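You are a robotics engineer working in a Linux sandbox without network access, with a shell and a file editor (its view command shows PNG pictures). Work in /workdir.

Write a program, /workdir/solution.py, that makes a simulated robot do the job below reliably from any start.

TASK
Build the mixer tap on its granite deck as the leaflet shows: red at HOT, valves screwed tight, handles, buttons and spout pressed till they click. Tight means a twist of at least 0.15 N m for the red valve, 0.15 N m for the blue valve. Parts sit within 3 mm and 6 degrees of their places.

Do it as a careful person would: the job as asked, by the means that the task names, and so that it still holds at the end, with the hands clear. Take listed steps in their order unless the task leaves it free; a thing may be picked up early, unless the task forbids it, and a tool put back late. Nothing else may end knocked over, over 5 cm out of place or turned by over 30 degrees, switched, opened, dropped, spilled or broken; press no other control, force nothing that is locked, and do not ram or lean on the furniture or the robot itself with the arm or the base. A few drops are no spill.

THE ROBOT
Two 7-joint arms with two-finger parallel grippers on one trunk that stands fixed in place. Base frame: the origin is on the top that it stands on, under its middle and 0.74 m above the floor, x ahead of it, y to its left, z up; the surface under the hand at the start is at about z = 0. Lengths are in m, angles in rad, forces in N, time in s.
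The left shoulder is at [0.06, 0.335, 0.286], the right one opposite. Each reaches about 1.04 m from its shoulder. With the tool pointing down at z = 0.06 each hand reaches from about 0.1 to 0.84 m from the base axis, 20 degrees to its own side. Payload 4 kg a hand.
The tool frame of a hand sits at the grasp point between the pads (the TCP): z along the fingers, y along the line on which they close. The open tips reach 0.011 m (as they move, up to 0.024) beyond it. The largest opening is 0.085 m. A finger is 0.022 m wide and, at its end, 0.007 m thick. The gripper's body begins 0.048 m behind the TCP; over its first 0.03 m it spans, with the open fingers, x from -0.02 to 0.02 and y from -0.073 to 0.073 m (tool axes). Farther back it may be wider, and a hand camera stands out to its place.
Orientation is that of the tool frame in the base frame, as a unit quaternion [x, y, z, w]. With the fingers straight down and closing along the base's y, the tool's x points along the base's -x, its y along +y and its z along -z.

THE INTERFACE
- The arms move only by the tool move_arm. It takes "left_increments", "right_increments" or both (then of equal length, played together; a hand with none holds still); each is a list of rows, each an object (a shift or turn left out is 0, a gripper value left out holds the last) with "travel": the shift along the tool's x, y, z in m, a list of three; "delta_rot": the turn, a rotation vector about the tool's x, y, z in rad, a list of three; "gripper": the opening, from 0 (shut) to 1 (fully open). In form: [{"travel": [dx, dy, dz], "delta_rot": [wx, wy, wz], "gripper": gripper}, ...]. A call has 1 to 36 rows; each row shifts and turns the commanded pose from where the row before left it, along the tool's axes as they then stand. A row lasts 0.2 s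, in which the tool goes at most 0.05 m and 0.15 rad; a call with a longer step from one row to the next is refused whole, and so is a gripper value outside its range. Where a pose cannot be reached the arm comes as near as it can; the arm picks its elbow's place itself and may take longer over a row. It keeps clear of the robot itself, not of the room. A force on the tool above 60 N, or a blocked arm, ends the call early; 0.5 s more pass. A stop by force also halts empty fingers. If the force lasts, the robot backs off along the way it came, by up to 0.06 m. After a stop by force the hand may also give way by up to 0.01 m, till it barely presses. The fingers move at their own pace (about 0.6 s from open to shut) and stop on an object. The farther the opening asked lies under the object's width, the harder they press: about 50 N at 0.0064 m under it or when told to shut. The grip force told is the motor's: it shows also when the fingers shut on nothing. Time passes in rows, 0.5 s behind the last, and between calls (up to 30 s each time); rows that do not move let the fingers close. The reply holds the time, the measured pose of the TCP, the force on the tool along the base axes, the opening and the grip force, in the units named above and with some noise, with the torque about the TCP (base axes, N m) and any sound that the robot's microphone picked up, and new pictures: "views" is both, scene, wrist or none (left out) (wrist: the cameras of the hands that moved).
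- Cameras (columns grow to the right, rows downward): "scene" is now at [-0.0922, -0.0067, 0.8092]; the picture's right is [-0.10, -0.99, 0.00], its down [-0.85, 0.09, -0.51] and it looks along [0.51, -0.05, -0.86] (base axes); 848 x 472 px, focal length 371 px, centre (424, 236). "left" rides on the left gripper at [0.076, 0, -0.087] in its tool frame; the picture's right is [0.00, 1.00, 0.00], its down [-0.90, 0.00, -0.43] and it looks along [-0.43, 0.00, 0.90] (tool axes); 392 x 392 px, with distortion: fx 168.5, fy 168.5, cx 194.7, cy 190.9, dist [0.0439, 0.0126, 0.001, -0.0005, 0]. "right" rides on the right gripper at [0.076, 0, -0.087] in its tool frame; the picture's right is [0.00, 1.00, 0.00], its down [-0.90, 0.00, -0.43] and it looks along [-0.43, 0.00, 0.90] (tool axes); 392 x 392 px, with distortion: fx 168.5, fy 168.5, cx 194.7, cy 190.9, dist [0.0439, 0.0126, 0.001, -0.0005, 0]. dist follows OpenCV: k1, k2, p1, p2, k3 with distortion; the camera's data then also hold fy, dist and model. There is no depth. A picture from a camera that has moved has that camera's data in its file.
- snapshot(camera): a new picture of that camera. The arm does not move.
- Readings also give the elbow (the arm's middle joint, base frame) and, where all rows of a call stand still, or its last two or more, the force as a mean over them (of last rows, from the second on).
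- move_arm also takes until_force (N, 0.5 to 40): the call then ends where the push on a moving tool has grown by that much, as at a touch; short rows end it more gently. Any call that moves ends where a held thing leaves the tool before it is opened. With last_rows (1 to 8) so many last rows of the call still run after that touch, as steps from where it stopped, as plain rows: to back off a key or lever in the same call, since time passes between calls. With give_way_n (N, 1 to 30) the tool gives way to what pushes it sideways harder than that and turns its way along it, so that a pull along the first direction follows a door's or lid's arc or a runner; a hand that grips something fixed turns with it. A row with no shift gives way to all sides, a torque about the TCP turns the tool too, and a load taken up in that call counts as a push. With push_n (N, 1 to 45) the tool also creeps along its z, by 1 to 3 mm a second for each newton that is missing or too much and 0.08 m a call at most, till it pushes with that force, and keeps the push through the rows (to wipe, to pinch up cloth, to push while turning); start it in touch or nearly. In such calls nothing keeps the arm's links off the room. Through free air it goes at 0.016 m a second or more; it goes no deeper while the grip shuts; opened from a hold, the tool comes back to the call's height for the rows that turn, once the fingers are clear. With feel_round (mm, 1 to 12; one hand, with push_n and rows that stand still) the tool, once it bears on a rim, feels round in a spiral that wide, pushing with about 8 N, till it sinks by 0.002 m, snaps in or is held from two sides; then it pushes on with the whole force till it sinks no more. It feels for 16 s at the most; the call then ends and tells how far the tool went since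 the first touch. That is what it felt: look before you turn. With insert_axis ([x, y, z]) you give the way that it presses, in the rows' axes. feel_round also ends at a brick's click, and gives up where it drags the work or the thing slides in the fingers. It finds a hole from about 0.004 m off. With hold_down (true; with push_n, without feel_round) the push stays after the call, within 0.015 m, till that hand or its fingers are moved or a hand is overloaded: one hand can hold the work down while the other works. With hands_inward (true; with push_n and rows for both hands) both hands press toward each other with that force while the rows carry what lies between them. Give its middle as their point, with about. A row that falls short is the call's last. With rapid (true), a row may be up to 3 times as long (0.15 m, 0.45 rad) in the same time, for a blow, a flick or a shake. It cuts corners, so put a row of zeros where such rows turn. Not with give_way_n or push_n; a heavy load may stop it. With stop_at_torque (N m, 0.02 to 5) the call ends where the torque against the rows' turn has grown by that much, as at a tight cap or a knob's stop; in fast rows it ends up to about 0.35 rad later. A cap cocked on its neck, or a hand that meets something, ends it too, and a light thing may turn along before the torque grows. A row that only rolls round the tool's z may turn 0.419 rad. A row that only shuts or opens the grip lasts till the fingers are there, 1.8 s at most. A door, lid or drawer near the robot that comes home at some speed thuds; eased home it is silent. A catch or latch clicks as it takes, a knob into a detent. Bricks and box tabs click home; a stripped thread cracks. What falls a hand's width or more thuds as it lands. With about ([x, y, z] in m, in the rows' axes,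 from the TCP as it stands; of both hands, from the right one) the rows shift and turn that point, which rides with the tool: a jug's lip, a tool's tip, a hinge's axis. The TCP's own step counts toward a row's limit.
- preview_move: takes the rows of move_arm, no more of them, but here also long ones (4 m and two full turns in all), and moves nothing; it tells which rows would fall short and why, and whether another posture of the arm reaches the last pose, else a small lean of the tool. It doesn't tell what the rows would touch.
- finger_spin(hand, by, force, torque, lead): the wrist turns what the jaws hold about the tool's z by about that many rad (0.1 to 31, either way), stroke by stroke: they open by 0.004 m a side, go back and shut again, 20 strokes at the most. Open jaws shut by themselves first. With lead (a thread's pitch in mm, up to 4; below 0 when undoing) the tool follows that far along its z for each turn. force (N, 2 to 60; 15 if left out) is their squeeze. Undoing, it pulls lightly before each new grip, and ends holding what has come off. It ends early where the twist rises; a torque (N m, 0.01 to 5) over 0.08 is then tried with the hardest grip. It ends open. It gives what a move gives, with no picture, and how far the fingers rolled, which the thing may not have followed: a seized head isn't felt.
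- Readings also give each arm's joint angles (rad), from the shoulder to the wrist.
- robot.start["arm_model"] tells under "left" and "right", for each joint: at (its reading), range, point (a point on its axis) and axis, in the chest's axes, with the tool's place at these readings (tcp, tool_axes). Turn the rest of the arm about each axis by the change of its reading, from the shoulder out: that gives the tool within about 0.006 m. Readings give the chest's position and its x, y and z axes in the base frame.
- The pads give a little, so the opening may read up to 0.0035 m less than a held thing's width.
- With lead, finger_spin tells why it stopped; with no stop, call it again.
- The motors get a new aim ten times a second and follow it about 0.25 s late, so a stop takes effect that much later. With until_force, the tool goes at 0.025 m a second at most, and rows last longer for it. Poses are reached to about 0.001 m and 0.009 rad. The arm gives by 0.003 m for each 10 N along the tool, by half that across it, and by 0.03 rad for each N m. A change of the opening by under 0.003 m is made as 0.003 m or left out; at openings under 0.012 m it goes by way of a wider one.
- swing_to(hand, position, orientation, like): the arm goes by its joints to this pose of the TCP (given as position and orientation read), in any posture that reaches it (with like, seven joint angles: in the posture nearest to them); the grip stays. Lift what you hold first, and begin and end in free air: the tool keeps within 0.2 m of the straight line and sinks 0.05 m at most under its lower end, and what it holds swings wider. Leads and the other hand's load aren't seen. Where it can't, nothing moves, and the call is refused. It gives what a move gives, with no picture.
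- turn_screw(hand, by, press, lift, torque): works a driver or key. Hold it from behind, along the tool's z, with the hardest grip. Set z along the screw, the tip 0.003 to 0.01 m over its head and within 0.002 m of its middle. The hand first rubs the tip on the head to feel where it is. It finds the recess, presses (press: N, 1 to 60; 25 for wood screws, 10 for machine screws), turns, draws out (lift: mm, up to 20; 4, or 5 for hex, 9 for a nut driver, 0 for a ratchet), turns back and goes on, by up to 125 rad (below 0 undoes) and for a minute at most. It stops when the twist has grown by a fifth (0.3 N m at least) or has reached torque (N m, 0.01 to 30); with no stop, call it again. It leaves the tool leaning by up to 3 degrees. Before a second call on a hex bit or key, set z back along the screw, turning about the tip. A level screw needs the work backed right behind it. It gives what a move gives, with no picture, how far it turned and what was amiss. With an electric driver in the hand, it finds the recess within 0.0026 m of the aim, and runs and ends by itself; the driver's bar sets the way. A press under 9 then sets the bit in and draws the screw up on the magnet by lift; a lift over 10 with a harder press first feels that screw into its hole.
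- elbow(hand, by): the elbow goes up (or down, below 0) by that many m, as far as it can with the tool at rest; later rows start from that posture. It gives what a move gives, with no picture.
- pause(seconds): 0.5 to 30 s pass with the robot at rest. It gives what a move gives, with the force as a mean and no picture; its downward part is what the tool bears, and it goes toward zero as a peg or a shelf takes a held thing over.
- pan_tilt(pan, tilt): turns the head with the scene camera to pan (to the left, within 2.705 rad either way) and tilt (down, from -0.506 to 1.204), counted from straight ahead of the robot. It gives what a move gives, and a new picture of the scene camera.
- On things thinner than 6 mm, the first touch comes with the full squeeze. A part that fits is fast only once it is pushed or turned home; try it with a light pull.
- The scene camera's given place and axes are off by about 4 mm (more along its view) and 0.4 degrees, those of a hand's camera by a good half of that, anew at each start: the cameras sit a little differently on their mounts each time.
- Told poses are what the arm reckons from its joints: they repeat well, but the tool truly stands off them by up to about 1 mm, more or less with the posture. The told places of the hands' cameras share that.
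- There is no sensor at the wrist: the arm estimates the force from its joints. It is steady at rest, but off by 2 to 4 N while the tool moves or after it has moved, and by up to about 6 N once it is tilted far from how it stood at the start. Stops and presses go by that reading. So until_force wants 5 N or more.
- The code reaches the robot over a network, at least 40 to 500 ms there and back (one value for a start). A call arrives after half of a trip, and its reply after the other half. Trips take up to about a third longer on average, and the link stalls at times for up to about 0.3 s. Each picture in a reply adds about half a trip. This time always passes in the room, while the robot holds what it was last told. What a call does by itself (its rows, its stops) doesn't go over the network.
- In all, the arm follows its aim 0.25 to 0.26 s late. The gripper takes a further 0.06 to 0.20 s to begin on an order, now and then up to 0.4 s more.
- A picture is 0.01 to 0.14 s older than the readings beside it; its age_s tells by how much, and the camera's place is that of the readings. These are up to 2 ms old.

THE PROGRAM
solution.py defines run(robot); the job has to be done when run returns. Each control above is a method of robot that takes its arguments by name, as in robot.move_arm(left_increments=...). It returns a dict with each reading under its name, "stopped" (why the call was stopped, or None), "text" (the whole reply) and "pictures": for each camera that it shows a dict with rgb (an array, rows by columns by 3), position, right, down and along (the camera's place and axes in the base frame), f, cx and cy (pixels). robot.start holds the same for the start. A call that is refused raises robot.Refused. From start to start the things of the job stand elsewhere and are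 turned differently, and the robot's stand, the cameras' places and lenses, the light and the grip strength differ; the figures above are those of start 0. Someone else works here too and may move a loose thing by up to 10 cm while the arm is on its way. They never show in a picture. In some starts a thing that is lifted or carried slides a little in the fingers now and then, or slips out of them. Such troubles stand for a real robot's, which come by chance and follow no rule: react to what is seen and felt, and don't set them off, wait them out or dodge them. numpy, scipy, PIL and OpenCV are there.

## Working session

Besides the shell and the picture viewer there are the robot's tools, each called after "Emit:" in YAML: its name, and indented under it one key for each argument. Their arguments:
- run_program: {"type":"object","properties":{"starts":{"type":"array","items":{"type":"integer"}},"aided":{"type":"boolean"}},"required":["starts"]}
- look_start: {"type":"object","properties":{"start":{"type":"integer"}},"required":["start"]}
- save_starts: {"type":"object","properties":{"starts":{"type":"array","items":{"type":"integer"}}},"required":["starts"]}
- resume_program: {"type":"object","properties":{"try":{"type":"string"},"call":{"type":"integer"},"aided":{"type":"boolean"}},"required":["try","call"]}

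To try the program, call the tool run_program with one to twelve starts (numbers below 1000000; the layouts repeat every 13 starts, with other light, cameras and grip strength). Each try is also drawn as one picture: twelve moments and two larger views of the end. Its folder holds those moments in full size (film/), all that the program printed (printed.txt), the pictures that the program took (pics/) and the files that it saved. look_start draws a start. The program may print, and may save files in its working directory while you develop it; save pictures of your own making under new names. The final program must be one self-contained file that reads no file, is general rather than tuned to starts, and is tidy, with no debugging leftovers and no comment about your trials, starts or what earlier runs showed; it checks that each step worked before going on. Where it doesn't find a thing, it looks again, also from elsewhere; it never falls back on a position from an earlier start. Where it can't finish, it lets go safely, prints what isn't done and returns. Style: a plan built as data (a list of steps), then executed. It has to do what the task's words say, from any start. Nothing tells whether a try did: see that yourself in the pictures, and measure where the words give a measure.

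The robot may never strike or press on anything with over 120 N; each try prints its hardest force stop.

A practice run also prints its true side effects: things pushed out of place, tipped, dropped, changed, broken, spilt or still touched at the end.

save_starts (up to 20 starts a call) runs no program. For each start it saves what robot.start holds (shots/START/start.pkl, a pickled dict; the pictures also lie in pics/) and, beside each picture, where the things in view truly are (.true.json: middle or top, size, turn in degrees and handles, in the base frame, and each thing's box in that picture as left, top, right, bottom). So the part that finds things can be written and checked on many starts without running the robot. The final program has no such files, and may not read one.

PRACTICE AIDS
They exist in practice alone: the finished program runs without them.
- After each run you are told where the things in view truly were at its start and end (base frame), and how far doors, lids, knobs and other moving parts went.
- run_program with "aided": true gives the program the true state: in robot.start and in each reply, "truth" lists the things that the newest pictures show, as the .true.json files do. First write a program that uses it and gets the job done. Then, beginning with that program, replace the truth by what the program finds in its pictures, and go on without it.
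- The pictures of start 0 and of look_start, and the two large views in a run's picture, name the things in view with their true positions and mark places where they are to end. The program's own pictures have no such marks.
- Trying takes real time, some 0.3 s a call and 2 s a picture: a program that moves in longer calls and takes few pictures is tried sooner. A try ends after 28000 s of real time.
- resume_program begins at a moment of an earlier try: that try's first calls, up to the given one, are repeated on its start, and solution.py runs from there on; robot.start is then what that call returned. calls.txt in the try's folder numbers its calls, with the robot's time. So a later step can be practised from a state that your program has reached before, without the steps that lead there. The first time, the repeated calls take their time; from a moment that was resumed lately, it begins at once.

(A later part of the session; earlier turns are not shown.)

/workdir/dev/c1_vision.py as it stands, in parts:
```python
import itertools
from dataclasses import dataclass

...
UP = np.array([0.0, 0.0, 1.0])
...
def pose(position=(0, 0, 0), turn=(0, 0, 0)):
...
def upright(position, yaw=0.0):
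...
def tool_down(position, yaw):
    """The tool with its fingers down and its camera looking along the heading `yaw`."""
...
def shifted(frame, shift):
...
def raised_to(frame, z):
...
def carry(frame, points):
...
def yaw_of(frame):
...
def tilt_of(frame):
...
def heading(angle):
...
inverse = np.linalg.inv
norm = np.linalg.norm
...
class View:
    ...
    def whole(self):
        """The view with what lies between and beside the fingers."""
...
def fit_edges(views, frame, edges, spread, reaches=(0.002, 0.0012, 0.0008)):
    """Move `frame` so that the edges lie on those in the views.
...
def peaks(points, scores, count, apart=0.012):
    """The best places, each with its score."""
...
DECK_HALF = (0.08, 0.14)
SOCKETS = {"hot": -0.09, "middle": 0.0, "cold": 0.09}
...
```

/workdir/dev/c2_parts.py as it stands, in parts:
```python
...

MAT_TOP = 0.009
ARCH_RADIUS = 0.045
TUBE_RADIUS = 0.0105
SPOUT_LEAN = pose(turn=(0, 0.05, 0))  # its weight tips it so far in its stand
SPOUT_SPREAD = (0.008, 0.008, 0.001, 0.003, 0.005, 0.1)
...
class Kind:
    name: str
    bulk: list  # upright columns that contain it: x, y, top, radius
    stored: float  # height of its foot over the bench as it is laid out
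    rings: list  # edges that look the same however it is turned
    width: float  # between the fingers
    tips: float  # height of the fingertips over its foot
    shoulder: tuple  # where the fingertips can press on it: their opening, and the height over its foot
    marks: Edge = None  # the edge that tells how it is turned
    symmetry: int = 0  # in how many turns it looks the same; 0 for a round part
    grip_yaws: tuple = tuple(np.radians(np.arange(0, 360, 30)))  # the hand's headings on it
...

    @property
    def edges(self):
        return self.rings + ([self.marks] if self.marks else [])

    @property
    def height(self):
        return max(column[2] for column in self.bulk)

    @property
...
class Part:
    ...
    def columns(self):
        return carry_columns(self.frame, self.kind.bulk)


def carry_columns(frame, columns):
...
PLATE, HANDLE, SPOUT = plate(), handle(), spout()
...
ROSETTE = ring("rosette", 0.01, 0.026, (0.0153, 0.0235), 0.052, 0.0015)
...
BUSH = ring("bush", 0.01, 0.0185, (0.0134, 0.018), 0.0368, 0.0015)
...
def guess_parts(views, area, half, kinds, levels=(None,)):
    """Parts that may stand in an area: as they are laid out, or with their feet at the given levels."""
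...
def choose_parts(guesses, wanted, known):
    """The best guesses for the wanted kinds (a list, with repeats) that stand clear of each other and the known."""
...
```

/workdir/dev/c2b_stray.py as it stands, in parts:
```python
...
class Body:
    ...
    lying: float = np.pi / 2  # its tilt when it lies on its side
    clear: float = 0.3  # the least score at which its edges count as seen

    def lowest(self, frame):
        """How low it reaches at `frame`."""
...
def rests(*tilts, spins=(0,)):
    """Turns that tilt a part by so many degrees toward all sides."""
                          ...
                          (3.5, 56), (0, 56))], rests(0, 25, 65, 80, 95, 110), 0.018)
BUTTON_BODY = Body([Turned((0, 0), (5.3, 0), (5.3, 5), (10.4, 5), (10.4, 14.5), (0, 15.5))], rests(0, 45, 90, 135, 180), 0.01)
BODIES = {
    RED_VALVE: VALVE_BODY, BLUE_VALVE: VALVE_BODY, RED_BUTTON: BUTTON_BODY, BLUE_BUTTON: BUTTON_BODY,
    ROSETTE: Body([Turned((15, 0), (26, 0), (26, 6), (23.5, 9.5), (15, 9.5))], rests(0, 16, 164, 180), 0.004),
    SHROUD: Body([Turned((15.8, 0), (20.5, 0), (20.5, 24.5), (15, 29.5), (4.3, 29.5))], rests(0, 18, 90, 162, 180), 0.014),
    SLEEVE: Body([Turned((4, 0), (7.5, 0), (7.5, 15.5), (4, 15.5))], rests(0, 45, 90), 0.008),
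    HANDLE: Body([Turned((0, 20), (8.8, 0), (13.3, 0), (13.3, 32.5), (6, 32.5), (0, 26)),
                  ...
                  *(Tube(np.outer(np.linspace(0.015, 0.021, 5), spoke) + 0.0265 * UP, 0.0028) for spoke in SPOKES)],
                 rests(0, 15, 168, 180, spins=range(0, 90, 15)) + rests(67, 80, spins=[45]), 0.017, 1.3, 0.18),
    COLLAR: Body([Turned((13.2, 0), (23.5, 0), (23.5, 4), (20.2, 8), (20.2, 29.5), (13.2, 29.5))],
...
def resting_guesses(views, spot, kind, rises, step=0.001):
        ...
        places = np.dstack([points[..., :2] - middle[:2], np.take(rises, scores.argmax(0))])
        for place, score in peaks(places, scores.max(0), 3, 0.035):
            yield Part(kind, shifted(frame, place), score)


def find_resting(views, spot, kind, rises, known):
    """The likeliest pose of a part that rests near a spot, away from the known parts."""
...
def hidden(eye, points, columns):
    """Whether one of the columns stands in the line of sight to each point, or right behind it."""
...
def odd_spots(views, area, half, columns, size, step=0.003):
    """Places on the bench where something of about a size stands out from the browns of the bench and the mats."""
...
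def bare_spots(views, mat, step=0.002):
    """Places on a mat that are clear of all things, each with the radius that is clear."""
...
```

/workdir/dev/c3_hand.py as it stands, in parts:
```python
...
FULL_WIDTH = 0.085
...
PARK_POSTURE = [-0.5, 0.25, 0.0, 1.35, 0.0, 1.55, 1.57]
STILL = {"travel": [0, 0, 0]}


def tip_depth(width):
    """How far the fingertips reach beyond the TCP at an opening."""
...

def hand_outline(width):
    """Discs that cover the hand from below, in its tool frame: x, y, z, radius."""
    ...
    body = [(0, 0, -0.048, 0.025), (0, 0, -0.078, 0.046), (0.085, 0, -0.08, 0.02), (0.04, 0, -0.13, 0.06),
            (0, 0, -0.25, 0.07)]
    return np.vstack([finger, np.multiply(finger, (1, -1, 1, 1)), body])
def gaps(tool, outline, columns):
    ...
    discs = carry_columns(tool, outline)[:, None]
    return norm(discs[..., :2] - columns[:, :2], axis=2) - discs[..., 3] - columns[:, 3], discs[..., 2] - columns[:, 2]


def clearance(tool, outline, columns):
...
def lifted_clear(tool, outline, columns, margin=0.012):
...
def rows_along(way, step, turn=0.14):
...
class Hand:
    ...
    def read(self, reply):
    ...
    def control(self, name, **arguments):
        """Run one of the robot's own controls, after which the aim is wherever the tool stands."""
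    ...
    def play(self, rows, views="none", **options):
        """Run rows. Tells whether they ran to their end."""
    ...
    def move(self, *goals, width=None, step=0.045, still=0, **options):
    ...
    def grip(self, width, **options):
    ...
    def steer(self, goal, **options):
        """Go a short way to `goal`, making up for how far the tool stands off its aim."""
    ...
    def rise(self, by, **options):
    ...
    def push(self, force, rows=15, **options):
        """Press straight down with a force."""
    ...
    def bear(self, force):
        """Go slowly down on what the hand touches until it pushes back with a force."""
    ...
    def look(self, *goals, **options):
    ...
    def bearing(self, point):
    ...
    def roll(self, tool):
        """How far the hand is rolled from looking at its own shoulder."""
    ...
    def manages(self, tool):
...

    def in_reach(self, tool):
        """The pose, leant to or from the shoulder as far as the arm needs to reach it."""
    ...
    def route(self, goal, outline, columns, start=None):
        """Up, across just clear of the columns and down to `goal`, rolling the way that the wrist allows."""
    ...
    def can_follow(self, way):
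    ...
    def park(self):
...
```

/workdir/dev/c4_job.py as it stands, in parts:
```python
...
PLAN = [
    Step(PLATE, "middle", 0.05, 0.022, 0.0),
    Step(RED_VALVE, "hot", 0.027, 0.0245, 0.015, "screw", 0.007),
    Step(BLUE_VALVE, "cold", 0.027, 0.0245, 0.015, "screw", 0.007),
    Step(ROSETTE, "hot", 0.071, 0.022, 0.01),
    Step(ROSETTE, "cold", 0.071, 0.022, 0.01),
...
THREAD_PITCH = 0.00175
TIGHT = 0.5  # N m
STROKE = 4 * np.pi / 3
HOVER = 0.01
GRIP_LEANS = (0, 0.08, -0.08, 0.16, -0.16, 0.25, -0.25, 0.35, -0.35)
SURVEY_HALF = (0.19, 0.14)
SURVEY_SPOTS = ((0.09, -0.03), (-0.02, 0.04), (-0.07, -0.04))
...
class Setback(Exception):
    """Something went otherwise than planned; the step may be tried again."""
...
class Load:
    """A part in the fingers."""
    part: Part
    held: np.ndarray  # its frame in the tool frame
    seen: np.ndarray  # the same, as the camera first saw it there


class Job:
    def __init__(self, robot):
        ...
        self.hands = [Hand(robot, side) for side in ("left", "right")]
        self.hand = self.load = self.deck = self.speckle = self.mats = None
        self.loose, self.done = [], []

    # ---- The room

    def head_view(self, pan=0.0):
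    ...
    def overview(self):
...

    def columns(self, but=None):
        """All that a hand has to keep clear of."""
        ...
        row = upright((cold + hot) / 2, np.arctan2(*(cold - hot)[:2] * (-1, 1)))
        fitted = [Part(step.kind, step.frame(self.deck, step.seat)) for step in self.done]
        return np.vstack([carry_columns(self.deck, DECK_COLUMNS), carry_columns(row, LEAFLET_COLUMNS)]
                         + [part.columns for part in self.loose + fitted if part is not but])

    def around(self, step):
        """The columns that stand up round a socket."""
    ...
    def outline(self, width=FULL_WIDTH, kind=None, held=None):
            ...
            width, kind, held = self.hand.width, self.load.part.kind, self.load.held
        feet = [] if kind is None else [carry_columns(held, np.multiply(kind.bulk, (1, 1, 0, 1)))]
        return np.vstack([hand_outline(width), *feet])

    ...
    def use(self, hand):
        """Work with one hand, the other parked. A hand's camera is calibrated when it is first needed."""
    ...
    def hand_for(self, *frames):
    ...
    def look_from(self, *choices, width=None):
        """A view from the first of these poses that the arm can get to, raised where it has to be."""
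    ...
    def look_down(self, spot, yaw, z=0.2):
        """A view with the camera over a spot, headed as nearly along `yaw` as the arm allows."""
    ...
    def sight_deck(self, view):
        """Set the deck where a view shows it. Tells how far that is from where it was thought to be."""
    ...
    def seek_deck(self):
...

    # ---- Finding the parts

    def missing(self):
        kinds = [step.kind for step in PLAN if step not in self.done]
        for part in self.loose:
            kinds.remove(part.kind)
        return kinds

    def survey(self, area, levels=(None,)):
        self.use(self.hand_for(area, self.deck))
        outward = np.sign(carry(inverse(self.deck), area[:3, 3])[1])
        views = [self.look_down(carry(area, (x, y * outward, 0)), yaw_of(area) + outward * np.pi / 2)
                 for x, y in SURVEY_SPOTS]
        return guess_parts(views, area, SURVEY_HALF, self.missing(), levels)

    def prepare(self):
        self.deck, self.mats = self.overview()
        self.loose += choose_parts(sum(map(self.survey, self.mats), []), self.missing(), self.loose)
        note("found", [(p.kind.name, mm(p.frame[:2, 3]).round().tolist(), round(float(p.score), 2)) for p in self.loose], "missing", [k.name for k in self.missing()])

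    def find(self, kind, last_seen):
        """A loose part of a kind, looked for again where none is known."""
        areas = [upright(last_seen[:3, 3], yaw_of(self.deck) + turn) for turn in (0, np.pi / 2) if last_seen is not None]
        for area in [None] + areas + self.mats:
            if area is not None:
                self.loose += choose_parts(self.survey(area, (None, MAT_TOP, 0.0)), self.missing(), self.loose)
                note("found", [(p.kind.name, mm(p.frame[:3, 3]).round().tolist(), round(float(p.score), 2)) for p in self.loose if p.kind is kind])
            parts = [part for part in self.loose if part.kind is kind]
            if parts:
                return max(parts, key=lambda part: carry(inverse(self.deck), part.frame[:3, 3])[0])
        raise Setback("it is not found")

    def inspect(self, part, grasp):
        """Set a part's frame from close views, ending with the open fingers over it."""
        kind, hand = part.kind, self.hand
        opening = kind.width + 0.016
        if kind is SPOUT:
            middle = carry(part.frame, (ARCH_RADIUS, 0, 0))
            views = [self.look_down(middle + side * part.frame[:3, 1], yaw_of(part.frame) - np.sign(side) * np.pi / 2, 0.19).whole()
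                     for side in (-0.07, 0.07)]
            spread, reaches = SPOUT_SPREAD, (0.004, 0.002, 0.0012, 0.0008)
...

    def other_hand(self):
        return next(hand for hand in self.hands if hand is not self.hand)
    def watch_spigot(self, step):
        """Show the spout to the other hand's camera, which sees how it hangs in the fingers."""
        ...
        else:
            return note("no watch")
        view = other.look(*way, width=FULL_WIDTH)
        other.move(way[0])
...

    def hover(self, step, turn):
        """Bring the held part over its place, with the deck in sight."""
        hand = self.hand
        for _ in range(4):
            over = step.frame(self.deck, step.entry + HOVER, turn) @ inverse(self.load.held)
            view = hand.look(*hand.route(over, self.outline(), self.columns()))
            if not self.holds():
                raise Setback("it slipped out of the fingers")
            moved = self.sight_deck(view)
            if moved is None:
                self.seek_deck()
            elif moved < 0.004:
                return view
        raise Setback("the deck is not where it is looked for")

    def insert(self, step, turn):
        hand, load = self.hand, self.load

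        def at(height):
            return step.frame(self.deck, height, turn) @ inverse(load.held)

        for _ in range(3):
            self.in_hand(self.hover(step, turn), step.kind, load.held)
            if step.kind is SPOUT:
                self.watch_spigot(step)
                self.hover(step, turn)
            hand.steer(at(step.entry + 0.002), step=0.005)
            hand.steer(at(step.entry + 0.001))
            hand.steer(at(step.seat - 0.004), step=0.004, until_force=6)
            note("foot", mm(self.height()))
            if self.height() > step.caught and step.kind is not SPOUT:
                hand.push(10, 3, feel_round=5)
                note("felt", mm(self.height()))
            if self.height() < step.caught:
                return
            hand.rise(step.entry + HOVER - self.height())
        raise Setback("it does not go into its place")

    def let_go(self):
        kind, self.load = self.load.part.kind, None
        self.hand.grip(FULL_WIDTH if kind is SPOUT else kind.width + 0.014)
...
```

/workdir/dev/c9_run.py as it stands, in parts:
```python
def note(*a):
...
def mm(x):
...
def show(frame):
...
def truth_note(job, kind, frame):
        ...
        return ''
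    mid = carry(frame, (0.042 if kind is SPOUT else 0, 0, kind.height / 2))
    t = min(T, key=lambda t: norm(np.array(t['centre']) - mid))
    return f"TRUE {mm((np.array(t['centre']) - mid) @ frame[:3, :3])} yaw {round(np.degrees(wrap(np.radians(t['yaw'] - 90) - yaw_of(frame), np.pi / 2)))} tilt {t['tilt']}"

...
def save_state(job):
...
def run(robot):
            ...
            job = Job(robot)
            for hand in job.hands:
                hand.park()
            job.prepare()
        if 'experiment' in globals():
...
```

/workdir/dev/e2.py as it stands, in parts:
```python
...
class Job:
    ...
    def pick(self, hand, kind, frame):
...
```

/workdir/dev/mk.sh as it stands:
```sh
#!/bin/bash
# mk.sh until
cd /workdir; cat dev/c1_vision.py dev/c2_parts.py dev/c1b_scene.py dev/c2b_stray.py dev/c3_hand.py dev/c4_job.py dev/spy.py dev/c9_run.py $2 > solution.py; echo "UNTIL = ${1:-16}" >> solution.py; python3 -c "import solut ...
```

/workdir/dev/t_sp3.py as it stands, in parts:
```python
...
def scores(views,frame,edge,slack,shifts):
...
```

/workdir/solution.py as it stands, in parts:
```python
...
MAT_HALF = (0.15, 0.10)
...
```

```bash
cd /workdir && python3 - <<'EOF'
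def edit(p, *pairs):
    s=open(p).read()
    for a,b in pairs:
        assert s.count(a)==1, (p,a,s.count(a))
        s=s.replace(a,b)
    open(p,'w').write(s)
edit('dev/c2_parts.py',
('''        return carry_columns(self.frame, self.kind.bulk)
''','''        columns = carry_columns(self.frame, self.kind.bulk)
        if tilt_of(self.frame) > LEVEL_WITHIN:
            columns = np.vstack([carry_columns(self.frame, self.kind.feet), columns])
            columns[:, 2] += columns[:, 3] * np.sin(tilt_of(self.frame))
        return columns
'''),
('''    @property
    def middle(self):
        return np.array(''','''    @property
    def feet(self):
        return np.multiply(self.bulk, (1, 1, 0, 1))

    @property
    def middle(self):
        return np.array('''),
("MAT_TOP = 0.009\n","MAT_TOP = 0.009\nLEVEL_WITHIN = 0.1  # the tilt up to which a part counts as standing\n"))
edit('dev/c2b_stray.py',
('''        for place, score in peaks(places, scores.max(0), 3, 0.035):
            yield Part(kind, shifted(frame, place), score)''','''        for place, score in peaks(places, scores.max(0), 3, 0.035):
            nearness = 1 / (1 + (norm(place[:2]) / (0.05 + kind.height)) ** 2)
            yield Part(kind, shifted(frame, place), score * nearness * np.mean(counts) ** 0.3)'''),
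("rests(0, 45, 90, 135, 180), 0.01)","rests(0, 45, 90, 135, 180), 0.01, clear=0.35)"),
("rests(0, 45, 90), 0.008)","rests(0, 45, 90), 0.008, clear=0.42)"),
("0.017, 1.3, 0.18)","0.017, 1.3, 0.17)"),
("clear: float = 0.3 ","clear: float = 0.27 "))
edit('dev/c3_hand.py',
('''    return norm(discs[..., :2] - columns[:, :2], axis=2) - discs[..., 3] - columns[:, 3], discs[..., 2] - columns[:, 2]
''','''    beside = norm(discs[..., :2] - columns[:, :2], axis=2) - discs[..., 3] - columns[:, 3]
    return beside, discs[..., 2] - discs[..., 3] * np.sin(tilt_of(tool)) - columns[:, 2]
'''),
("            (0, 0, -0.25, 0.07)]","            (0, 0, -0.19, 0.05), (0, 0, -0.25, 0.06), (0, 0, -0.31, 0.06)]"),
('''    def in_reach(self, tool):''','''    def strain(self, tool, outline, columns, lift):
        """How awkward it is to come down by `lift` to a pose; infinite where the arm can't."""
        if not (self.manages(tool) and self.manages(shifted(tool, lift * UP))):
            return np.inf
        room = clearance(tool, outline, columns)
        return 0.1 * self.roll(tool) ** 2 + 80 * max(0.008 - room, 0) + 400 * max(-room, 0)

    def in_reach(self, tool):'''),
('''def hand_outline(width):''','''def leaning(tips, yaw, lean, width):
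    """The tool with its fingertips at a point, leant about its y; above 0, the camera comes to lie on top."""
    return tool_down(tips, yaw) @ pose(turn=(0, lean, 0)) @ pose((0, 0, -tip_depth(width)))


def hand_outline(width):'''))
s=open('dev/c4_job.py').read()
head=s[:s.index('    # ---- Finding the parts')]
head=head.replace('''    held: np.ndarray  # its frame in the tool frame
    seen: np.ndarray  # the same, as the camera first saw it there
''','''    held: np.ndarray  # its frame in the tool frame
    width: float
''').replace('''        self.loose, self.done = [], []
''','''        self.loose, self.done = [], []
        self.last_seen = {}  # for each kind, where a part of it was before it went missing
        self.felt = []  # columns at which the fingers have met something unseen
''').replace('''        fitted = [Part(step.kind, step.frame(self.deck, step.seat)) for step in self.done]
''','').replace("self.loose + fitted if","self.known() if").replace('''    def columns(self, but=None):''','''    def known(self):
        return self.loose + [Part(step.kind, step.frame(self.deck, step.seat)) for step in self.done]

    def columns(self, but=None):''').replace('''        feet = [] if kind is None else [carry_columns(held, np.multiply(kind.bulk, (1, 1, 0, 1)))]
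        return np.vstack([hand_outline(width), *feet])''','''        load = [] if kind is None else [carry_columns(held, kind.feet), carry_columns(held, kind.bulk)]
        return np.vstack([hand_outline(width), *load])''')
head=head.replace("SURVEY_HALF =","REGRIP_LEANS = np.linspace(-0.75, 1.1, 16)\nTRIES = 10\nSURVEY_HALF =").replace("SURVEY_HALF = (0.19, 0.14)","SURVEY_HALF = (0.19, 0.14)")
open('dev/c4_job.py','w').write(head+'''    # ---- Finding the parts

    def missing(self):
        kinds = [step.kind for step in PLAN if step not in self.done]
        for part in self.loose:
            kinds.remove(part.kind)
        return kinds

    def lose(self, part, frame):
        self.loose = [other for other in self.loose if other is not part]
        self.last_seen[part.kind] = Part(part.kind, frame).middle

    def survey(self, area):
        self.use(self.hand_for(area, self.deck))
        outward = np.copysign(1, carry(inverse(self.deck), area[:3, 3])[1])
        return [self.look_down(carry(area, (x, y * outward, 0)), yaw_of(area) + outward * np.pi / 2)
                for x, y in SURVEY_SPOTS]

    def prepare(self):
        for hand in self.hands:
            hand.park()
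        self.deck, self.mats = self.overview()
        guesses = [part for mat in self.mats for part in guess_parts(self.survey(mat), mat, SURVEY_HALF, self.missing())]
        self.loose += choose_parts(guesses, self.missing(), self.loose)
        note("found", [(p.kind.name, mm(p.frame[:2, 3]).round().tolist(), round(float(p.score), 2)) for p in self.loose], "missing", [k.name for k in self.missing()])

    def study(self, kind, spot):
        """A part near a spot on the bench or the deck, from close views all round; None if there is none."""
        self.use(self.hand_for(pose(spot), self.deck))
        outline, columns, views = self.outline(), self.columns(), []
        height = np.clip(kind.height, 0.03, 0.06) + 0.04
        for yaws in self.hand.bearing(spot) + np.add.outer((-2.0, -0.7, 0.7, 2.0), (0, 0.4, -0.4)):
            tools = [lifted_clear(tool_down(spot - 0.02 * heading(yaw) + height * UP, yaw), outline, columns) for yaw in yaws]
            tools.sort(key=lambda tool: hidden(carry(tool, self.hand.mount[:3, 3]), spot + [0.03 * UP], columns)[0])
            with suppress(Setback):
                views.append(self.look_from(*tools, width=FULL_WIDTH).whole())
        part = find_resting(views, spot, kind, RISES, self.known()) if len(views) > 1 else None
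        note("study", mm(spot), len(views), part and (round(part.score, 2), round(np.degrees(tilt_of(part.frame))), mm(part.middle), truth_note(self, kind, part.frame)))
        if part is None or part.score < BODIES[kind].clear:
            return None
        in_socket = any(norm((part.middle - carry(self.deck, (0, y, 0)))[:2]) < 0.012 for y in SOCKETS.values())
        return None if in_socket else part

    def likely_spots(self, kind, area):
        """Where in an area a part may be, and the part itself if it is seen standing there."""
        views, top = self.survey(area), area[2, 3]
        levels = (top, top + PLATE.height) if top > MAT_TOP else (None, MAT_TOP, 0.0)
        standing = choose_parts(guess_parts(views, area, SURVEY_HALF, [kind], levels), [kind], self.known())
        if top > MAT_TOP and kind in BODIES:
            tiles = carry(area, [(x, y, 0) for x in (-0.045, 0.045) for y in SOCKETS.values()])
            parts = filter(None, (find_resting(views, tile, kind, RISES[:2], self.known()) for tile in tiles))
            spots = [(part.middle, part.score) for part in parts if part.score > 0.7 * BODIES[kind].clear]
        else:
            spots = odd_spots(views, area, SURVEY_HALF, self.columns(), min(kind.width, 0.03))
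        note("spots", mm(area[:3, 3]), [(mm(p.middle), round(p.score, 2)) for p in standing], [(mm(p), round(float(s), 2)) for p, s in spots])
        spots = [part.middle for part in standing] + [spot for spot, _ in sorted(spots, key=lambda pair: -pair[1])[:3]]
        return [np.append(spot[:2], top * (top > MAT_TOP)) for spot in spots], standing

    def search(self, kind):
        """A part that is not where it was, looked for from where it was last seen outward."""
        last = self.last_seen.get(kind)
        flanks = [raised_to(self.deck @ pose((0, y, 0)), 0) for y in (-0.2, 0.2)]
        areas = flanks + self.mats + [self.deck] + [mat @ pose((0, y, 0)) for mat in self.mats for y in (-0.15, 0.15)]
        if last is not None:
            last = np.append(last[:2], self.deck[2, 3] * (abs(carry(inverse(self.deck), last)[:2]) < DECK_HALF).all())
            if kind in BODIES and kind is not SPOUT and (part := self.study(kind, last)):
                return part
            areas.sort(key=lambda area: norm(area[:2, 3] - last[:2]))
            areas.insert(0, upright(last, yaw_of(self.deck)))
        for area in areas:
            with suppress(Setback):
                spots, standing = self.likely_spots(kind, area)
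                if standing and kind in (PLATE, SPOUT):
                    return standing[0]
                for spot in spots * (kind in BODIES):
                    if part := self.study(kind, spot):
                        return part
        raise Setback(f"the {kind.name} is not found")

    def recover(self, kind):
        """Find a missing part and, if it has fallen over, set it up again."""
        for _ in range(4):
            part = self.search(kind)
            self.loose.append(part)
            if kind is SPOUT:
                return
            if tilt_of(part.frame) < LEVEL_WITHIN:
                levels = np.array([0, MAT_TOP, kind.stored, self.deck[2, 3]])
                level = levels[abs(levels - part.frame[2, 3]).argmin()]
                part.frame = upright(part.frame[:3, 3], yaw_of(part.frame))
                if abs(level - part.frame[2, 3]) < 0.003:
                    part.frame[2, 3] = level
                return
            try:
                self.turn_up(part)
            except Setback:
                self.lose(part, part.frame)
                raise
        raise Setback(f"the {kind.name} does not stay upright")

    def inspect(self, part, grasp):
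        """Set a part's frame from close views, ending with the open fingers over it. Tells whether it is there."""
        kind, hand = part.kind, self.hand
        opening = kind.width + 0.016
        if kind is SPOUT:
            middle = carry(part.frame, (ARCH_RADIUS, 0, 0))
            views = [self.look_down(middle + side * part.frame[:3, 1], yaw_of(part.frame) - np.sign(side) * np.pi / 2, 0.19).whole()
                     for side in (-0.07, 0.07)]
            spread, reaches = SPOUT_SPREAD, (0.004, 0.002, 0.0012, 0.0008)
        else:
            views = [self.look_from(*(raised_to(part.frame @ grasp @ pose((x, y, 0)), 0.1 + part.frame[2, 3])
                                      for x, y in ((-0.06, 0.03), (-0.06, -0.03), (0, 0.05), (0, -0.05))))]
            spread, reaches = (0.005, 0.005, 0.0003, 0, 0, 0.05 if kind.marks else 0), (0.003, 0.002, 0.0012, 0.0008)
        fit = fit_edges(views, part.frame, kind.edges, spread, reaches)
        note("A", show(inverse(part.frame) @ fit.frame), round(fit.support, 2))
        if fit.support < 0.27:
            return False
        part.frame = fit.frame
        hover = shifted(part.frame @ grasp, (kind.height - kind.tips + HOVER) * UP)
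        way = hand.route(hover, self.outline(opening), self.columns(but=part))
        views.append(hand.look(*way, width=opening).whole())
        last = fit_edges(views[-1:], part.frame, kind.edges, np.minimum(spread, 0.002))
        fit = fit_edges(views, part.frame, kind.edges, np.minimum(spread, (0.002,) * 3 + (0.02,) * 3))
        note("B", show(inverse(part.frame) @ last.frame), round(last.support, 2), "AB", show(inverse(part.frame) @ fit.frame), round(fit.support, 2))
        part.frame = fit.frame
        return last.support > 0.2

    # ---- Choosing how to carry a part

    def transfers(self, part, step):
        """Ways to take a part to its place: their cost, the hand, the tool's pose on the part, the part's new frame."""
        kind = part.kind
        others, round_socket = np.vstack([self.columns(but=part), *self.felt]), self.around(step)
        outline = hand_outline(kind.width + 0.016)
        for hand, yaw, lean in itertools.product(self.hands, kind.grip_yaws, GRIP_LEANS):
            grasp = leaning((0, 0, kind.tips + 0.011 * abs(lean)), yaw, lean, kind.width)
            taking = hand.strain(part.frame @ grasp, outline, others, kind.height - kind.tips + HOVER)
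            if taking == np.inf:
                continue
            turns = np.linspace(0, 2 * np.pi, kind.symmetry or 12, endpoint=False)
            placing, turn = min((hand.strain(step.frame(self.deck, step.seat, turn) @ grasp, outline, round_socket,
                                             step.entry - step.seat + HOVER) + 0.4 * np.cos(turn + yaw) ** 2, turn)
                                for turn in turns)
            yield taking + placing + 4 * abs(lean), hand, grasp, step.frame(self.deck, step.seat, turn)

    def side_grips(self, part):
        """Poses of the tool at a fallen part's waist, each with its lean and the lean at which to set the part down."""
        kind, body, axis = part.kind, BODIES[part.kind], part.frame[:3, 2]
        yaws = np.append(yaw_of(part.frame) + np.array(kind.grip_yaws), np.arctan2(axis[1], axis[0]) + np.arange(4) * np.pi / 2)
        for yaw, lean in itertools.product(yaws, REGRIP_LEANS):
            tool = tool_down(carry(part.frame, body.waist * UP), yaw) @ pose(turn=(0, lean, 0))
            x, y, endwise = abs(tool[:3, 1] @ part.frame[:3, :3])
            if endwise > 0.9 and lean < 0.4:
                yield tool, lean, lean
            elif endwise < 0.2 and (kind is not HANDLE or abs(x - y) < 0.3):
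                pitch = np.arctan2(np.cross(UP, axis) @ tool[:3, 1], axis[2])
                for goal in (0, np.copysign(body.lying, pitch)):
                    if REGRIP_LEANS[0] <= lean + goal - pitch <= REGRIP_LEANS[-1]:
                        yield tool, lean, lean + goal - pitch

    def regrips(self, part, spots):
        """Ways to set a fallen part down upright, or else lying in the open, in the form of `transfers`."""
        kind, body = part.kind, BODIES[part.kind]
        others, picks = np.vstack([self.columns(but=part), *self.felt]), []
        by_mat = any((abs(carry(inverse(mat), part.middle)[:2]) < np.add(MAT_HALF, 0.008)).all() for mat in self.mats)
        floor = max(body.lowest(part.frame), MAT_TOP * by_mat)
        for tool, lean, landing_lean in self.side_grips(part):
            turned = tool_down((0, 0, 0), 0) @ pose(turn=(0, landing_lean, 0))
            landed = turned @ inverse(tool) @ part.frame
            tips, width = 0.008 * tool[:3, 2], grip_width(part, tool)
            for up, room, slant in ((UP, tool[2, 3] - floor - 0.0015, lean),
                                    (tool[:3, :3] @ turned[2, :3], 0.001 - body.lowest(landed), landing_lean)):
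                tips += max(0.011 * abs(np.sin(slant)) - tips @ up - room, 0) * up
            shallow = max(0.004 + tips[2] - 0.011 * abs(np.sin(lean)), 0)
            tool = shifted(tool, tips) @ pose((0, 0, -tip_depth(width)))
            still_to_do = 0 if tilt_of(landed) < 0.3 else 4 if tilt_of(part.frame) > 2 else 6
            cost = still_to_do + 600 * shallow + lean ** 2 + landing_lean ** 2 * (8 if kind is HANDLE and not still_to_do else 1)
            picks += [(cost + hand.strain(tool, hand_outline(width + 0.016), others, 0.05), hand, tool, landed)
                      for hand in self.hands]
        for cost, hand, tool, landed in sorted(picks, key=lambda pick: pick[0])[:24]:
            grasp, outline = inverse(part.frame) @ tool, hand_outline(grip_width(part, tool) + 0.016)
            landed = shifted(landed, -np.append(carry(landed, kind.middle)[:2], body.lowest(landed)))
            for (spot, room), yaw in itertools.product(spots, np.arange(12) * np.pi / 6):
                frame = upright(spot, yaw) @ landed
                landing = hand.strain(frame @ grasp, outline, others, 0.05) + 100 * max(kind.bulk[0][3] + 0.02 - room, 0)
                if tilt_of(frame) > 0.3:
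                    from_top = leaning(spot + 0.015 * UP, np.arctan2(frame[1, 2], frame[0, 2]), 1.0, kind.width)
                    landing += min(hand.strain(from_top, outline, others, 0.05), 3)
                yield cost + landing, hand, grasp, frame

    def choose(self, part, ways):
        """The best of the ways to carry a part that the arm can follow."""
        def cost(way):
            return way[0] + 0.4 * (way[1] is not self.hand) + 1.0 * (not way[1].calibrated)

        columns = self.columns(but=part)
        for strain, hand, grasp, frame in sorted((way for way in ways if way[0] < 20), key=cost)[:40]:
            self.use(hand)
            taken, outline = part.frame @ grasp, self.outline(part.kind.width, part.kind, inverse(grasp))
            if hand.can_follow(hand.route(taken, self.outline(), columns) + hand.route(frame @ grasp, outline, columns, taken)):
                note("plan", hand.side, "cost", round(strain, 2), "lean", round(taken[2, 0], 2), round((frame @ grasp)[2, 0], 2), "to tilt", round(np.degrees(tilt_of(frame))), mm(frame[:3, 3]), "room", mm(clearance(taken, hand_outline(part.kind.width + 0.016), columns)))
                return grasp, frame
        raise Setback(f"no hand can carry the {part.kind.name}")

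    # ---- Handling

    def holds(self):
        return abs(self.hand.width - self.load.width) < 0.003

    def take(self, part, grasp):
        hand, goal = self.hand, part.frame @ grasp
        if hand.steer(shifted(goal, 0.004 * UP), step=0.005, until_force=10):
            hand.steer(goal)
        elif (hand.tool - goal)[2, 3] > 0.006:
            self.felt.append(carry_columns(hand.tool, hand_outline(hand.width)[FINGERTIPS]) + (0, 0, 0.002, 0))
            hand.rise(0.05)
            self.lose(part, part.frame)
            raise Setback("the fingers met something on their way down")
        held = inverse(hand.tool) @ part.frame
        hand.grip(0)
        self.lose(part, part.frame)
        centred = shifted(held, (0, -carry(held, (0, 0, part.kind.tips + 0.005))[1], 0))
        self.load = Load(part, centred if abs(held[1, 2]) < 0.5 else held, hand.width)
        if abs(hand.width - grip_width(part, goal)) > (0.005 if tilt_of(part.frame) < LEVEL_WITHIN else 0.01):
            self.let_go()
            raise Setback("the fingers did not close on it as they should")
        hand.rise(0.03)
        if not self.holds():
            raise Setback("it slipped in the fingers")

    def let_go(self, rise=0.05):
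        kind, self.load = self.load.part.kind, None
        self.hand.grip(FULL_WIDTH if kind is SPOUT else max(self.hand.width, kind.width) + 0.016)
        self.hand.rise(max(kind.height - kind.tips + HOVER + 0.01, rise), still=1, views="wrist")

    def set_down(self, frame):
        """Stand the held part at a frame, by touch. Where it then rests is left to be seen."""
        hand, part = self.hand, self.load.part
        tool = frame @ inverse(self.load.held)
        hand.move(*hand.route(shifted(tool, 0.03 * UP), self.outline(), self.columns()))
        if hand.width > 0.003:
            hand.steer(shifted(tool, -0.003 * UP), step=0.004, until_force=5)
            self.lose(part, frame)
        self.let_go()

    def put_back(self):
        if self.hand.width > 0.003:
            self.set_down(self.load.part.frame)
        else:
            self.let_go()

    def turn_up(self, part):
        mat = min(self.mats, key=lambda mat: norm(mat[:3, 3] - part.middle))
        grasp, frame = self.choose(part, self.regrips(part, bare_spots(self.survey(mat), mat)))
        hand, opening = self.hand, grip_width(part, part.frame @ grasp) + 0.018
        hand.move(*hand.route(shifted(part.frame @ grasp, 0.05 * UP), self.outline(), self.columns()), width=opening)
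        self.take(part, grasp)
        self.set_down(frame)

    def fetch(self, step):
        """Take a part for a step in hand. Tells how it is to be turned in its place."""
        for kind in sorted(self.missing(), key=lambda kind: -kind.height):
            self.recover(kind)
        part = max((part for part in self.loose if part.kind is step.kind),
                   key=lambda part: carry(inverse(self.deck), part.middle)[0])
        if step.kind is SPOUT:
            for hand in self.hands:
                if not hand.calibrated:
                    self.use(hand)
        grasp, frame = self.choose(part, self.transfers(part, step))
        turn = yaw_of(inverse(self.deck) @ frame)
        if not self.inspect(part, grasp):
            self.lose(part, part.frame)
            raise Setback("it is not where it was")
        note("truth", truth_note(self, step.kind, part.frame))
        self.take(part, grasp)
        return turn

    # ---- Fitting

    def height(self):
        """That of the held part's foot over the granite."""
        return (self.hand.tool @ self.load.held)[2, 3] - self.deck[2, 3]

'''+s[s.index('    def other_hand(self):'):s.index('    def hover(self')].replace('''            return note("no watch")
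''','''            return
''')+'''    def hover(self, step, turn):
        """Bring the held part over its place, with the deck in sight. Tells whether it is still held."""
        hand = self.hand
        for _ in range(4):
            over = step.frame(self.deck, step.entry + HOVER, turn) @ inverse(self.load.held)
            view = hand.look(*hand.route(over, self.outline(), self.columns()))
            if not self.holds():
                return False
            moved = self.sight_deck(view)
            if moved is None:
                self.seek_deck()
            elif moved < 0.004:
                return True
        raise Setback("the deck is not where it is looked for")

    def insert(self, step, turn):
        """Lower the held part into its place. Tells whether it stayed in the fingers on the way."""
        hand, load = self.hand, self.load

        def at(height):
            return step.frame(self.deck, height, turn) @ inverse(load.held)

        for _ in range(3):
            if not self.hover(step, turn):
                return False
            if step.kind is SPOUT:
                self.watch_spigot(step)
                if not self.hover(step, turn):
                    return False
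            hand.steer(at(step.entry + 0.002), step=0.005)
            hand.steer(at(step.entry + 0.001))
            hand.steer(at(step.seat - 0.004), step=0.004, until_force=6)
            note("foot", mm(self.height()))
            if self.height() > step.caught and step.kind is not SPOUT:
                hand.push(10, 3, feel_round=5)
                note("felt", mm(self.height()))
            if self.height() < step.caught:
                return self.holds()
            hand.rise(step.entry + HOVER - self.height())
        raise Setback("it does not go into its place")

    def press(self, step, force, along=0.0):
        """Press on a part in its place with the fingertips. Tells how far over its seat it then stands."""
        hand, kind = self.hand, step.kind
        opening, level = kind.shoulder
        turn = self.facing
        lean = -0.5 * np.cos(turn) if kind is SPOUT else 0

        def tips_at(height):
            tips = carry(step.frame(self.deck, height + level + 0.01 * abs(lean)), (0, along, 0))
            return leaning(tips, yaw_of(self.deck) + turn, lean, opening)

        near = tips_at(step.caught + 0.004 + 0.15 * abs(along))
        back = near @ pose((0, 0, -max(kind.height - level, step.entry - step.caught - level, 0) - HOVER))
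        hand.move(*hand.route(back, self.outline(), self.columns()), width=opening + 0.03 * (kind is SPOUT))
        hand.move(near, step=0.015)
        hand.grip(opening)
        hand.steer(tips_at(step.seat - 0.004), step=0.003, until_force=6)
        note("touched", mm((hand.tool - tips_at(0))[2, 3]))
        hand.bear(force)
        proud = (hand.tool - tips_at(step.seat))[2, 3]
        note("pressed", mm(proud))
        hand.move(near, width=opening + 0.03 * (kind is SPOUT))
        hand.move(back, step=0.015)
        return proud

    def seen_in_place(self, step):
        view = self.hand.view()
        self.sight_deck(view)
        spread = (0.0005, 0.0005, 0.002, 0, 0, 0.05 if step.kind.marks else 0)
        fit = fit_edges([view.whole()], step.frame(self.deck, step.seat + step.proud), step.kind.edges, spread)
        note("seen", round(fit.support, 2))
        return fit.support > 0.22

    def place(self, step):
        """Bring a part to its place and leave it there. Tells how far over its seat it stands."""
        turn = self.fetch(step)
        hand, hand.heard = self.hand, ""
        arrived = self.insert(step, turn)
        self.facing = yaw_of(hand.tool) - yaw_of(self.deck)
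        if not arrived:
            fell = hand.width < 0.003
            self.put_back()
            if fell and self.seen_in_place(step) and (proud := self.press(step, 8)) > -0.004:
                return proud
            raise Setback("it slipped out of the fingers")
        if step.finish == "click" and "snap" not in hand.heard:
            hand.bear(26)
        proud = self.height() - step.seat
        note("proud", mm(proud))
        self.let_go(0)
        if not self.seen_in_place(step) and (proud := self.press(step, 8)) < -0.006:
            raise Setback("it is not in its place")
        return proud

    def lay(self, step, proud):
        """See that a part lies right down. The plate, which may wedge aslant, is pressed at both ends."""
        for force in (12, 12, 20, 20):
            if proud < 0.002:
                return
            ends = (SOCKETS["hot"], SOCKETS["cold"]) if step.kind is PLATE else (0,)
            proud = max(self.press(step, force, along) for along in ends)
        raise Setback("it does not lie down")

    def click(self, step, _):
        for force in (34, 40, 40):
            if "snap" in self.hand.heard:
                return
            self.press(step, force)
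        raise Setback("it does not click")

    def screw(self, step, _):
        kind = step.kind
        opening, above = kind.width + 0.016, kind.height - kind.tips + HOVER

        def stroke_start(hand, turned):
            height = max(step.seat + step.proud - THREAD_PITCH * turned / (2 * np.pi), step.seat)
            tcp = step.frame(self.deck, height + kind.tips + tip_depth(kind.width))[:3, 3]
            return tool_down(tcp, hand.bearing(tcp) + STROKE / 2)

        self.use(min(self.hands, key=lambda hand: (not hand.reaches(stroke_start(hand, 0)), hand is not self.hand)))
        hand, turned = self.hand, 0.0
        over = hand.in_reach(shifted(stroke_start(hand, 0), above * UP))
        hand.move(*hand.route(over, self.outline(), self.columns()), width=opening)
        for _ in range(12):
            start = stroke_start(hand, turned)
            hand.move(*hand.route(start, self.outline(opening), self.around(step)), step=0.015)
            hand.steer(start)
            reply = hand.control("finger_spin", by=STROKE, force=15, torque=TIGHT, lead=THREAD_PITCH * 1000)
            turned += reply["fingers rolled"]
            hand.grip(opening)
            if reply["stopped"]:
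                break
        note("turned", round(turned, 1))
        hand.rise(above)
        self.facing = hand.bearing(hand.tool[:3, 3]) - yaw_of(self.deck)
        if "torque" not in (reply["stopped"] or ""):
            raise Setback("it does not come tight")
        if turned * THREAD_PITCH / (2 * np.pi) < step.proud - 0.001 and self.press(step, 8) > 0.002:
            raise Setback("it is tight before it is home")

    def carry_out(self, step):
        proud, self.felt = None, []
        for _ in range(TRIES):
            try:
                if self.load:
                    self.put_back()
                if proud is None:
                    proud = self.place(step)
                getattr(self, step.finish)(step, proud)
                self.done.append(step)
                return
            except (Setback, self.robot.Refused) as setback:
                note("SETBACK", setback)
                trouble = setback
        raise Setback(f"{step}: {trouble}")
''')
edit('dev/c4_job.py',("self.speckle = self.mats = None","self.speckle = self.mats = self.facing = None"),
('''class Job:''','''def grip_width(part, tool):
    """How wide a part is between the fingers."""
    return part.kind.height if abs(tool[:3, 1] @ part.frame[:3, 2]) > 0.7 else part.kind.width


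class Job:'''),
("TRIES = 10\n","TRIES = 10\nRISES = (0, 0.009, 0.019, 0.029, 0.039)  # a fallen part may rest on a mat or on other parts\n"))
edit('dev/c3_hand.py',('STILL = {"travel": [0, 0, 0]}\n','STILL = {"travel": [0, 0, 0]}\nFINGERTIPS = [0, 1, 7, 8]  # among the discs of the hand\'s outline\n'))
edit('dev/c1_vision.py',("from dataclasses import","from contextlib import suppress\nfrom dataclasses import"))
edit('dev/c9_run.py',('''            for hand in job.hands:
                hand.park()
''',''),("0, kind.height / 2))\n    t =","0, kind.height / 2))\n    t ="),
('''    return f"TRUE {mm((np.array(t['centre']) - mid) @ frame[:3, :3])} yaw''','''    return f"TRUE {mm((np.array(t['centre']) - mid) @ frame[:3, :3])} yaw'''))
EOF
cat > dev/x4.py <<'EOF'


def experiment(job):
    rng = np.random.default_rng(int(abs(job.deck[0, 3]) * 1e5) + SEED)
    steps = [s for s in PLAN[1:15] if rng.random() < (0.15 if s.kind in (ROSETTE, BUSH) else 0.6)]
    for step in steps:
        SPY.tag = 'drop ' + step.kind.name
        save_state(job)
        note('=====', step)
        try:
            turn = job.fetch(step)
        except Setback as e:
            note('FETCH', e)
            if job.load:
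                job.put_back()
            continue
        hand = job.hand
        over = step.frame(job.deck, step.entry + HOVER, turn) @ inverse(job.load.held)
        rows = rows_along([hand.aim, *hand.route(over, job.outline(), job.columns())], 0.045)
        k = int(rng.integers(1, min(6, len(rows) - 1)))
        rows[k] = {**rows[k], 'gripper': (step.kind.width + 0.006) / FULL_WIDTH}
        hand.play(rows)
        hand.aim = hand.tool
        job.let_go()
        note('dropped', k)
        job.felt = []
        for attempt in range(4):
            try:
                if job.load:
                    job.put_back()
                for kind in job.missing():
                    job.recover(kind)
                note('RECOVERED', attempt, truth_note(job, step.kind, job.loose[-1].frame))
                break
            except Setback as e:
                note('SETBACK', e)
                if 'not found' in str(e):
                    break
        if job.missing():
            note('FAILED')
            if job.load:
                job.put_back()
            job.loose += [Part(kind, pose((-1, 0, 0))) for kind in job.missing()]
SEED = 2
EOF
dev/mk.sh 16 dev/x4.py && python3 -m pyflakes solution.py 2>/dev/null | head
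```

```text
(no output)
```

Emit:
run_program:
  starts: [1,2,5,9]
  aided: true

```text
start 1: the program ran to its end; ended at 1656 s after 1100 calls; force stops 0; side effects: mixer shroud on the floor; picture: runs/023_start1/film.png
truly, at the start (base frame, m): granite tap deck middle [0.441, -0.174, 0.062], turned 134.0 degrees; cover plate middle [0.712, -0.401, 0.022], turned -126.0 degrees; flat rosette middle [0.673, -0.233, 0.014], turned 144.0 degrees; bell shroud middle [0.374, 0.062, 0.024], turned 133.0 degrees; spline sleeve middle [0.327, 0.112, 0.017], turned 133.0 degrees; flat rosette middle [0.628, -0.294, 0.014], turned 144.0 degrees; bell shroud middle [0.323, 0.014, 0.024], turned 133.0 degrees; spline sleeve middle [0.283, 0.071, 0.017], turned 133.0 degrees; tall spout collar middle [0.589, -0.366, 0.024], turned 144.0 degrees; spout bush middle [0.575, -0.443, 0.014], turned 144.0 degrees; red valve middle [0.683, -0.33, 0.04], turned 144.0 degrees; cross handle middle [0.263, -0.031, 0.026], turned 133.0 degrees; red button middle [0.239, 0.118, 0.018], turned 133.0 degrees; blue valve middle [0.725, -0.274, 0.04], turned 144.0 degrees; cross handle middle [0.205, -0.087, 0.026], turned 133.0 degrees; blue button middle [0.28, 0.157, 0.018], turned 133.0 degrees
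truly, at the end (base frame, m): granite tap deck middle [0.441, -0.174, 0.062], turned 134.0 degrees; cover plate middle [0.712, -0.401, 0.022], turned -126.0 degrees; flat rosette middle [0.67, -0.235, 0.014], turned 144.0 degrees; bell shroud middle [2.25, -0.518, -0.719], turned 116.0 degrees; spline sleeve middle [0.338, 0.091, 0.017], turned 124.0 degrees; flat rosette middle [0.628, -0.293, 0.014], turned 144.0 degrees; bell shroud middle [0.323, 0.014, 0.024], turned 133.0 degrees; spline sleeve middle [0.283, 0.071, 0.017], turned 133.0 degrees; tall spout collar middle [0.518, -0.278, 0.088], turned 126.0 degrees; spout bush middle [0.575, -0.443, 0.014], turned 144.0 degrees; red valve middle [0.685, -0.329, 0.04], turned 145.0 degrees; cross handle middle [0.283, -0.041, 0.026], turned 122.0 degrees; red button middle [0.239, 0.118, 0.018], turned 133.0 degrees; blue valve middle [0.725, -0.274, 0.04], turned 144.0 degrees; cross handle middle [0.205, -0.087, 0.026], turned 133.0 degrees; blue button middle [0.28, 0.157, 0.018], turned 133.0 degrees

start 2: the program ran to its end; ended at 1566 s after 711 calls; force stops 1, the hardest at 60 N; side effects: none; picture: runs/023_start2/film.png
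truly, at the start (base frame, m): granite tap deck middle [0.459, 0.005, 0.062], turned 69.0 degrees; cover plate middle [0.445, -0.397, 0.022], turned 173.0 degrees; flat rosette middle [0.572, -0.28, 0.014], turned 83.0 degrees; bell shroud middle [0.565, 0.217, 0.024], turned 90.0 degrees; spline sleeve middle [0.565, 0.285, 0.017], turned 90.0 degrees; flat rosette middle [0.498, -0.271, 0.014], turned 83.0 degrees; bell shroud middle [0.495, 0.217, 0.024], turned 90.0 degrees; spline sleeve middle [0.505, 0.285, 0.017], turned 90.0 degrees; tall spout collar middle [0.415, -0.272, 0.024], turned 83.0 degrees; spout bush middle [0.341, -0.298, 0.014], turned 83.0 degrees; red valve middle [0.493, -0.337, 0.04], turned 83.0 degrees; cross handle middle [0.42, 0.225, 0.026], turned 90.0 degrees; red button middle [0.505, 0.35, 0.018], turned 90.0 degrees; blue valve middle [0.562, -0.346, 0.04], turned 83.0 degrees; cross handle middle [0.34, 0.225, 0.026], turned 90.0 degrees; blue button middle [0.562, 0.35, 0.018], turned 90.0 degrees
truly, at the end (base frame, m): granite tap deck middle [0.459, 0.005, 0.062], turned 69.0 degrees; cover plate middle [0.445, -0.397, 0.022], turned 173.0 degrees; bell shroud middle [0.55, 0.218, 0.024], turned 88.0 degrees; flat rosette middle [0.495, -0.271, 0.014], turned 82.0 degrees; bell shroud middle [0.495, 0.217, 0.024], turned 90.0 degrees; tall spout collar middle [0.412, -0.271, 0.024], turned 85.0 degrees; spout bush middle [0.322, -0.304, 0.014], turned 104.0 degrees; red valve middle [0.365, -0.244, 0.021], turned -63.0 degrees; cross handle middle [0.422, 0.253, 0.026], turned -45.0 degrees; red button middle [0.505, 0.35, 0.018], turned 90.0 degrees; blue valve middle [0.562, -0.346, 0.04], turned 83.0 degrees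; blue button middle [0.46, 0.302, 0.017], turned 40.0 degrees; swan neck spout middle [0.371, 0.345, 0.091], turned 90.0 degrees; valve board middle [0.453, -0.332, 0.012], turned 83.0 degrees; mixer tap leaflet middle [0.144, -0.013, 0.133], turned 96.0 degrees

start 5: the program ran to its end; ended at 1106 s after 571 calls; force stops 0; side effects: none; picture: runs/023_start5/film.png
truly, at the start (base frame, m): granite tap deck middle [0.475, 0.1, 0.062], turned 97.0 degrees; cover plate middle [0.478, -0.293, 0.022], turned -174.0 degrees; flat rosette middle [0.576, -0.151, 0.014], turned 96.0 degrees; bell shroud middle [0.565, 0.317, 0.024], turned 90.0 degrees; spline sleeve middle [0.565, 0.385, 0.017], turned 90.0 degrees; flat rosette middle [0.501, -0.159, 0.014], turned 96.0 degrees; bell shroud middle [0.495, 0.317, 0.024], turned 90.0 degrees; spline sleeve middle [0.505, 0.385, 0.017], turned 90.0 degrees; tall spout collar middle [0.421, -0.179, 0.024], turned 96.0 degrees; spout bush middle [0.355, -0.221, 0.014], turned 96.0 degrees; red valve middle [0.511, -0.224, 0.04], turned 96.0 degrees; cross handle middle [0.42, 0.325, 0.026], turned 90.0 degrees; red button middle [0.505, 0.45, 0.018], turned 90.0 degrees; blue valve middle [0.581, -0.217, 0.04], turned 96.0 degrees; cross handle middle [0.34, 0.325, 0.026], turned 90.0 degrees; blue button middle [0.562, 0.45, 0.018], turned 90.0 degrees
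truly, at the end (base frame, m): granite tap deck middle [0.475, 0.1, 0.062], turned 97.0 degrees; cover plate middle [0.478, -0.293, 0.022], turned -174.0 degrees; flat rosette middle [0.576, -0.151, 0.014], turned 96.0 degrees; flat rosette middle [0.501, -0.159, 0.014], turned 96.0 degrees; tall spout collar middle [0.421, -0.176, 0.024], turned 96.0 degrees; spout bush middle [0.355, -0.221, 0.014], turned 96.0 degrees; red valve middle [0.513, -0.224, 0.04], turned 98.0 degrees; cross handle middle [0.417, 0.194, 0.092], turned 116.0 degrees; blue valve middle [0.58, -0.217, 0.04], turned 101.0 degrees; swan neck spout middle [0.368, 0.443, 0.091], turned 87.0 degrees; valve board middle [0.471, -0.229, 0.012], turned 96.0 degrees; mixer tap leaflet middle [0.163, 0.047, 0.133], turned 90.0 degrees

start 9: the program ran to its end; ended at 459 s after 241 calls; force stops 0; side effects: none; picture: runs/023_start9/film.png
truly, at the start (base frame, m): granite tap deck middle [0.452, -0.141, 0.062], turned 128.0 degrees; cover plate middle [0.722, -0.363, 0.022], turned -133.0 degrees; flat rosette middle [0.701, -0.191, 0.014], turned 137.0 degrees; bell shroud middle [0.387, 0.129, 0.024], turned 135.0 degrees; spline sleeve middle [0.339, 0.177, 0.017], turned 135.0 degrees; flat rosette middle [0.651, -0.247, 0.014], turned 137.0 degrees; bell shroud middle [0.338, 0.079, 0.024], turned 135.0 degrees; spline sleeve middle [0.297, 0.134, 0.017], turned 135.0 degrees; tall spout collar middle [0.603, -0.315, 0.024], turned 137.0 degrees; spout bush middle [0.582, -0.39, 0.014], turned 137.0 degrees; red valve middle [0.701, -0.289, 0.04], turned 137.0 degrees; cross handle middle [0.279, 0.032, 0.026], turned 135.0 degrees; red button middle [0.251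, 0.18, 0.018], turned 135.0 degrees; blue valve middle [0.749, -0.238, 0.04], turned 137.0 degrees; cross handle middle [0.223, -0.025, 0.026], turned 135.0 degrees; blue button middle [0.291, 0.221, 0.018], turned 135.0 degrees
truly, at the end (base frame, m): granite tap deck middle [0.452, -0.14, 0.062], turned 128.0 degrees; cover plate middle [0.722, -0.362, 0.022], turned -132.0 degrees; flat rosette middle [0.7, -0.191, 0.014], turned 138.0 degrees; bell shroud middle [0.411, 0.032, 0.015], turned 170.0 degrees; spline sleeve middle [0.37, 0.109, 0.017], turned 144.0 degrees; flat rosette middle [0.65, -0.247, 0.014], turned 138.0 degrees; bell shroud middle [0.338, 0.079, 0.024], turned 135.0 degrees; spline sleeve middle [0.297, 0.134, 0.017], turned 135.0 degrees; tall spout collar middle [0.624, -0.371, 0.024], turned 139.0 degrees; spout bush middle [0.581, -0.39, 0.014], turned 138.0 degrees; red valve middle [0.578, -0.332, 0.037], turned 120.0 degrees; cross handle middle [0.279, 0.032, 0.026], turned 135.0 degrees; red button middle [0.251, 0.18, 0.018], turned 135.0 degrees; blue valve middle [0.747, -0.238, 0.04], turned 140.0 degrees; cross handle middle [0.223, -0.025, 0.026], turned 135.0 degrees; blue button middle [0.291, 0.221, 0.018], turned 135.0 degrees
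```

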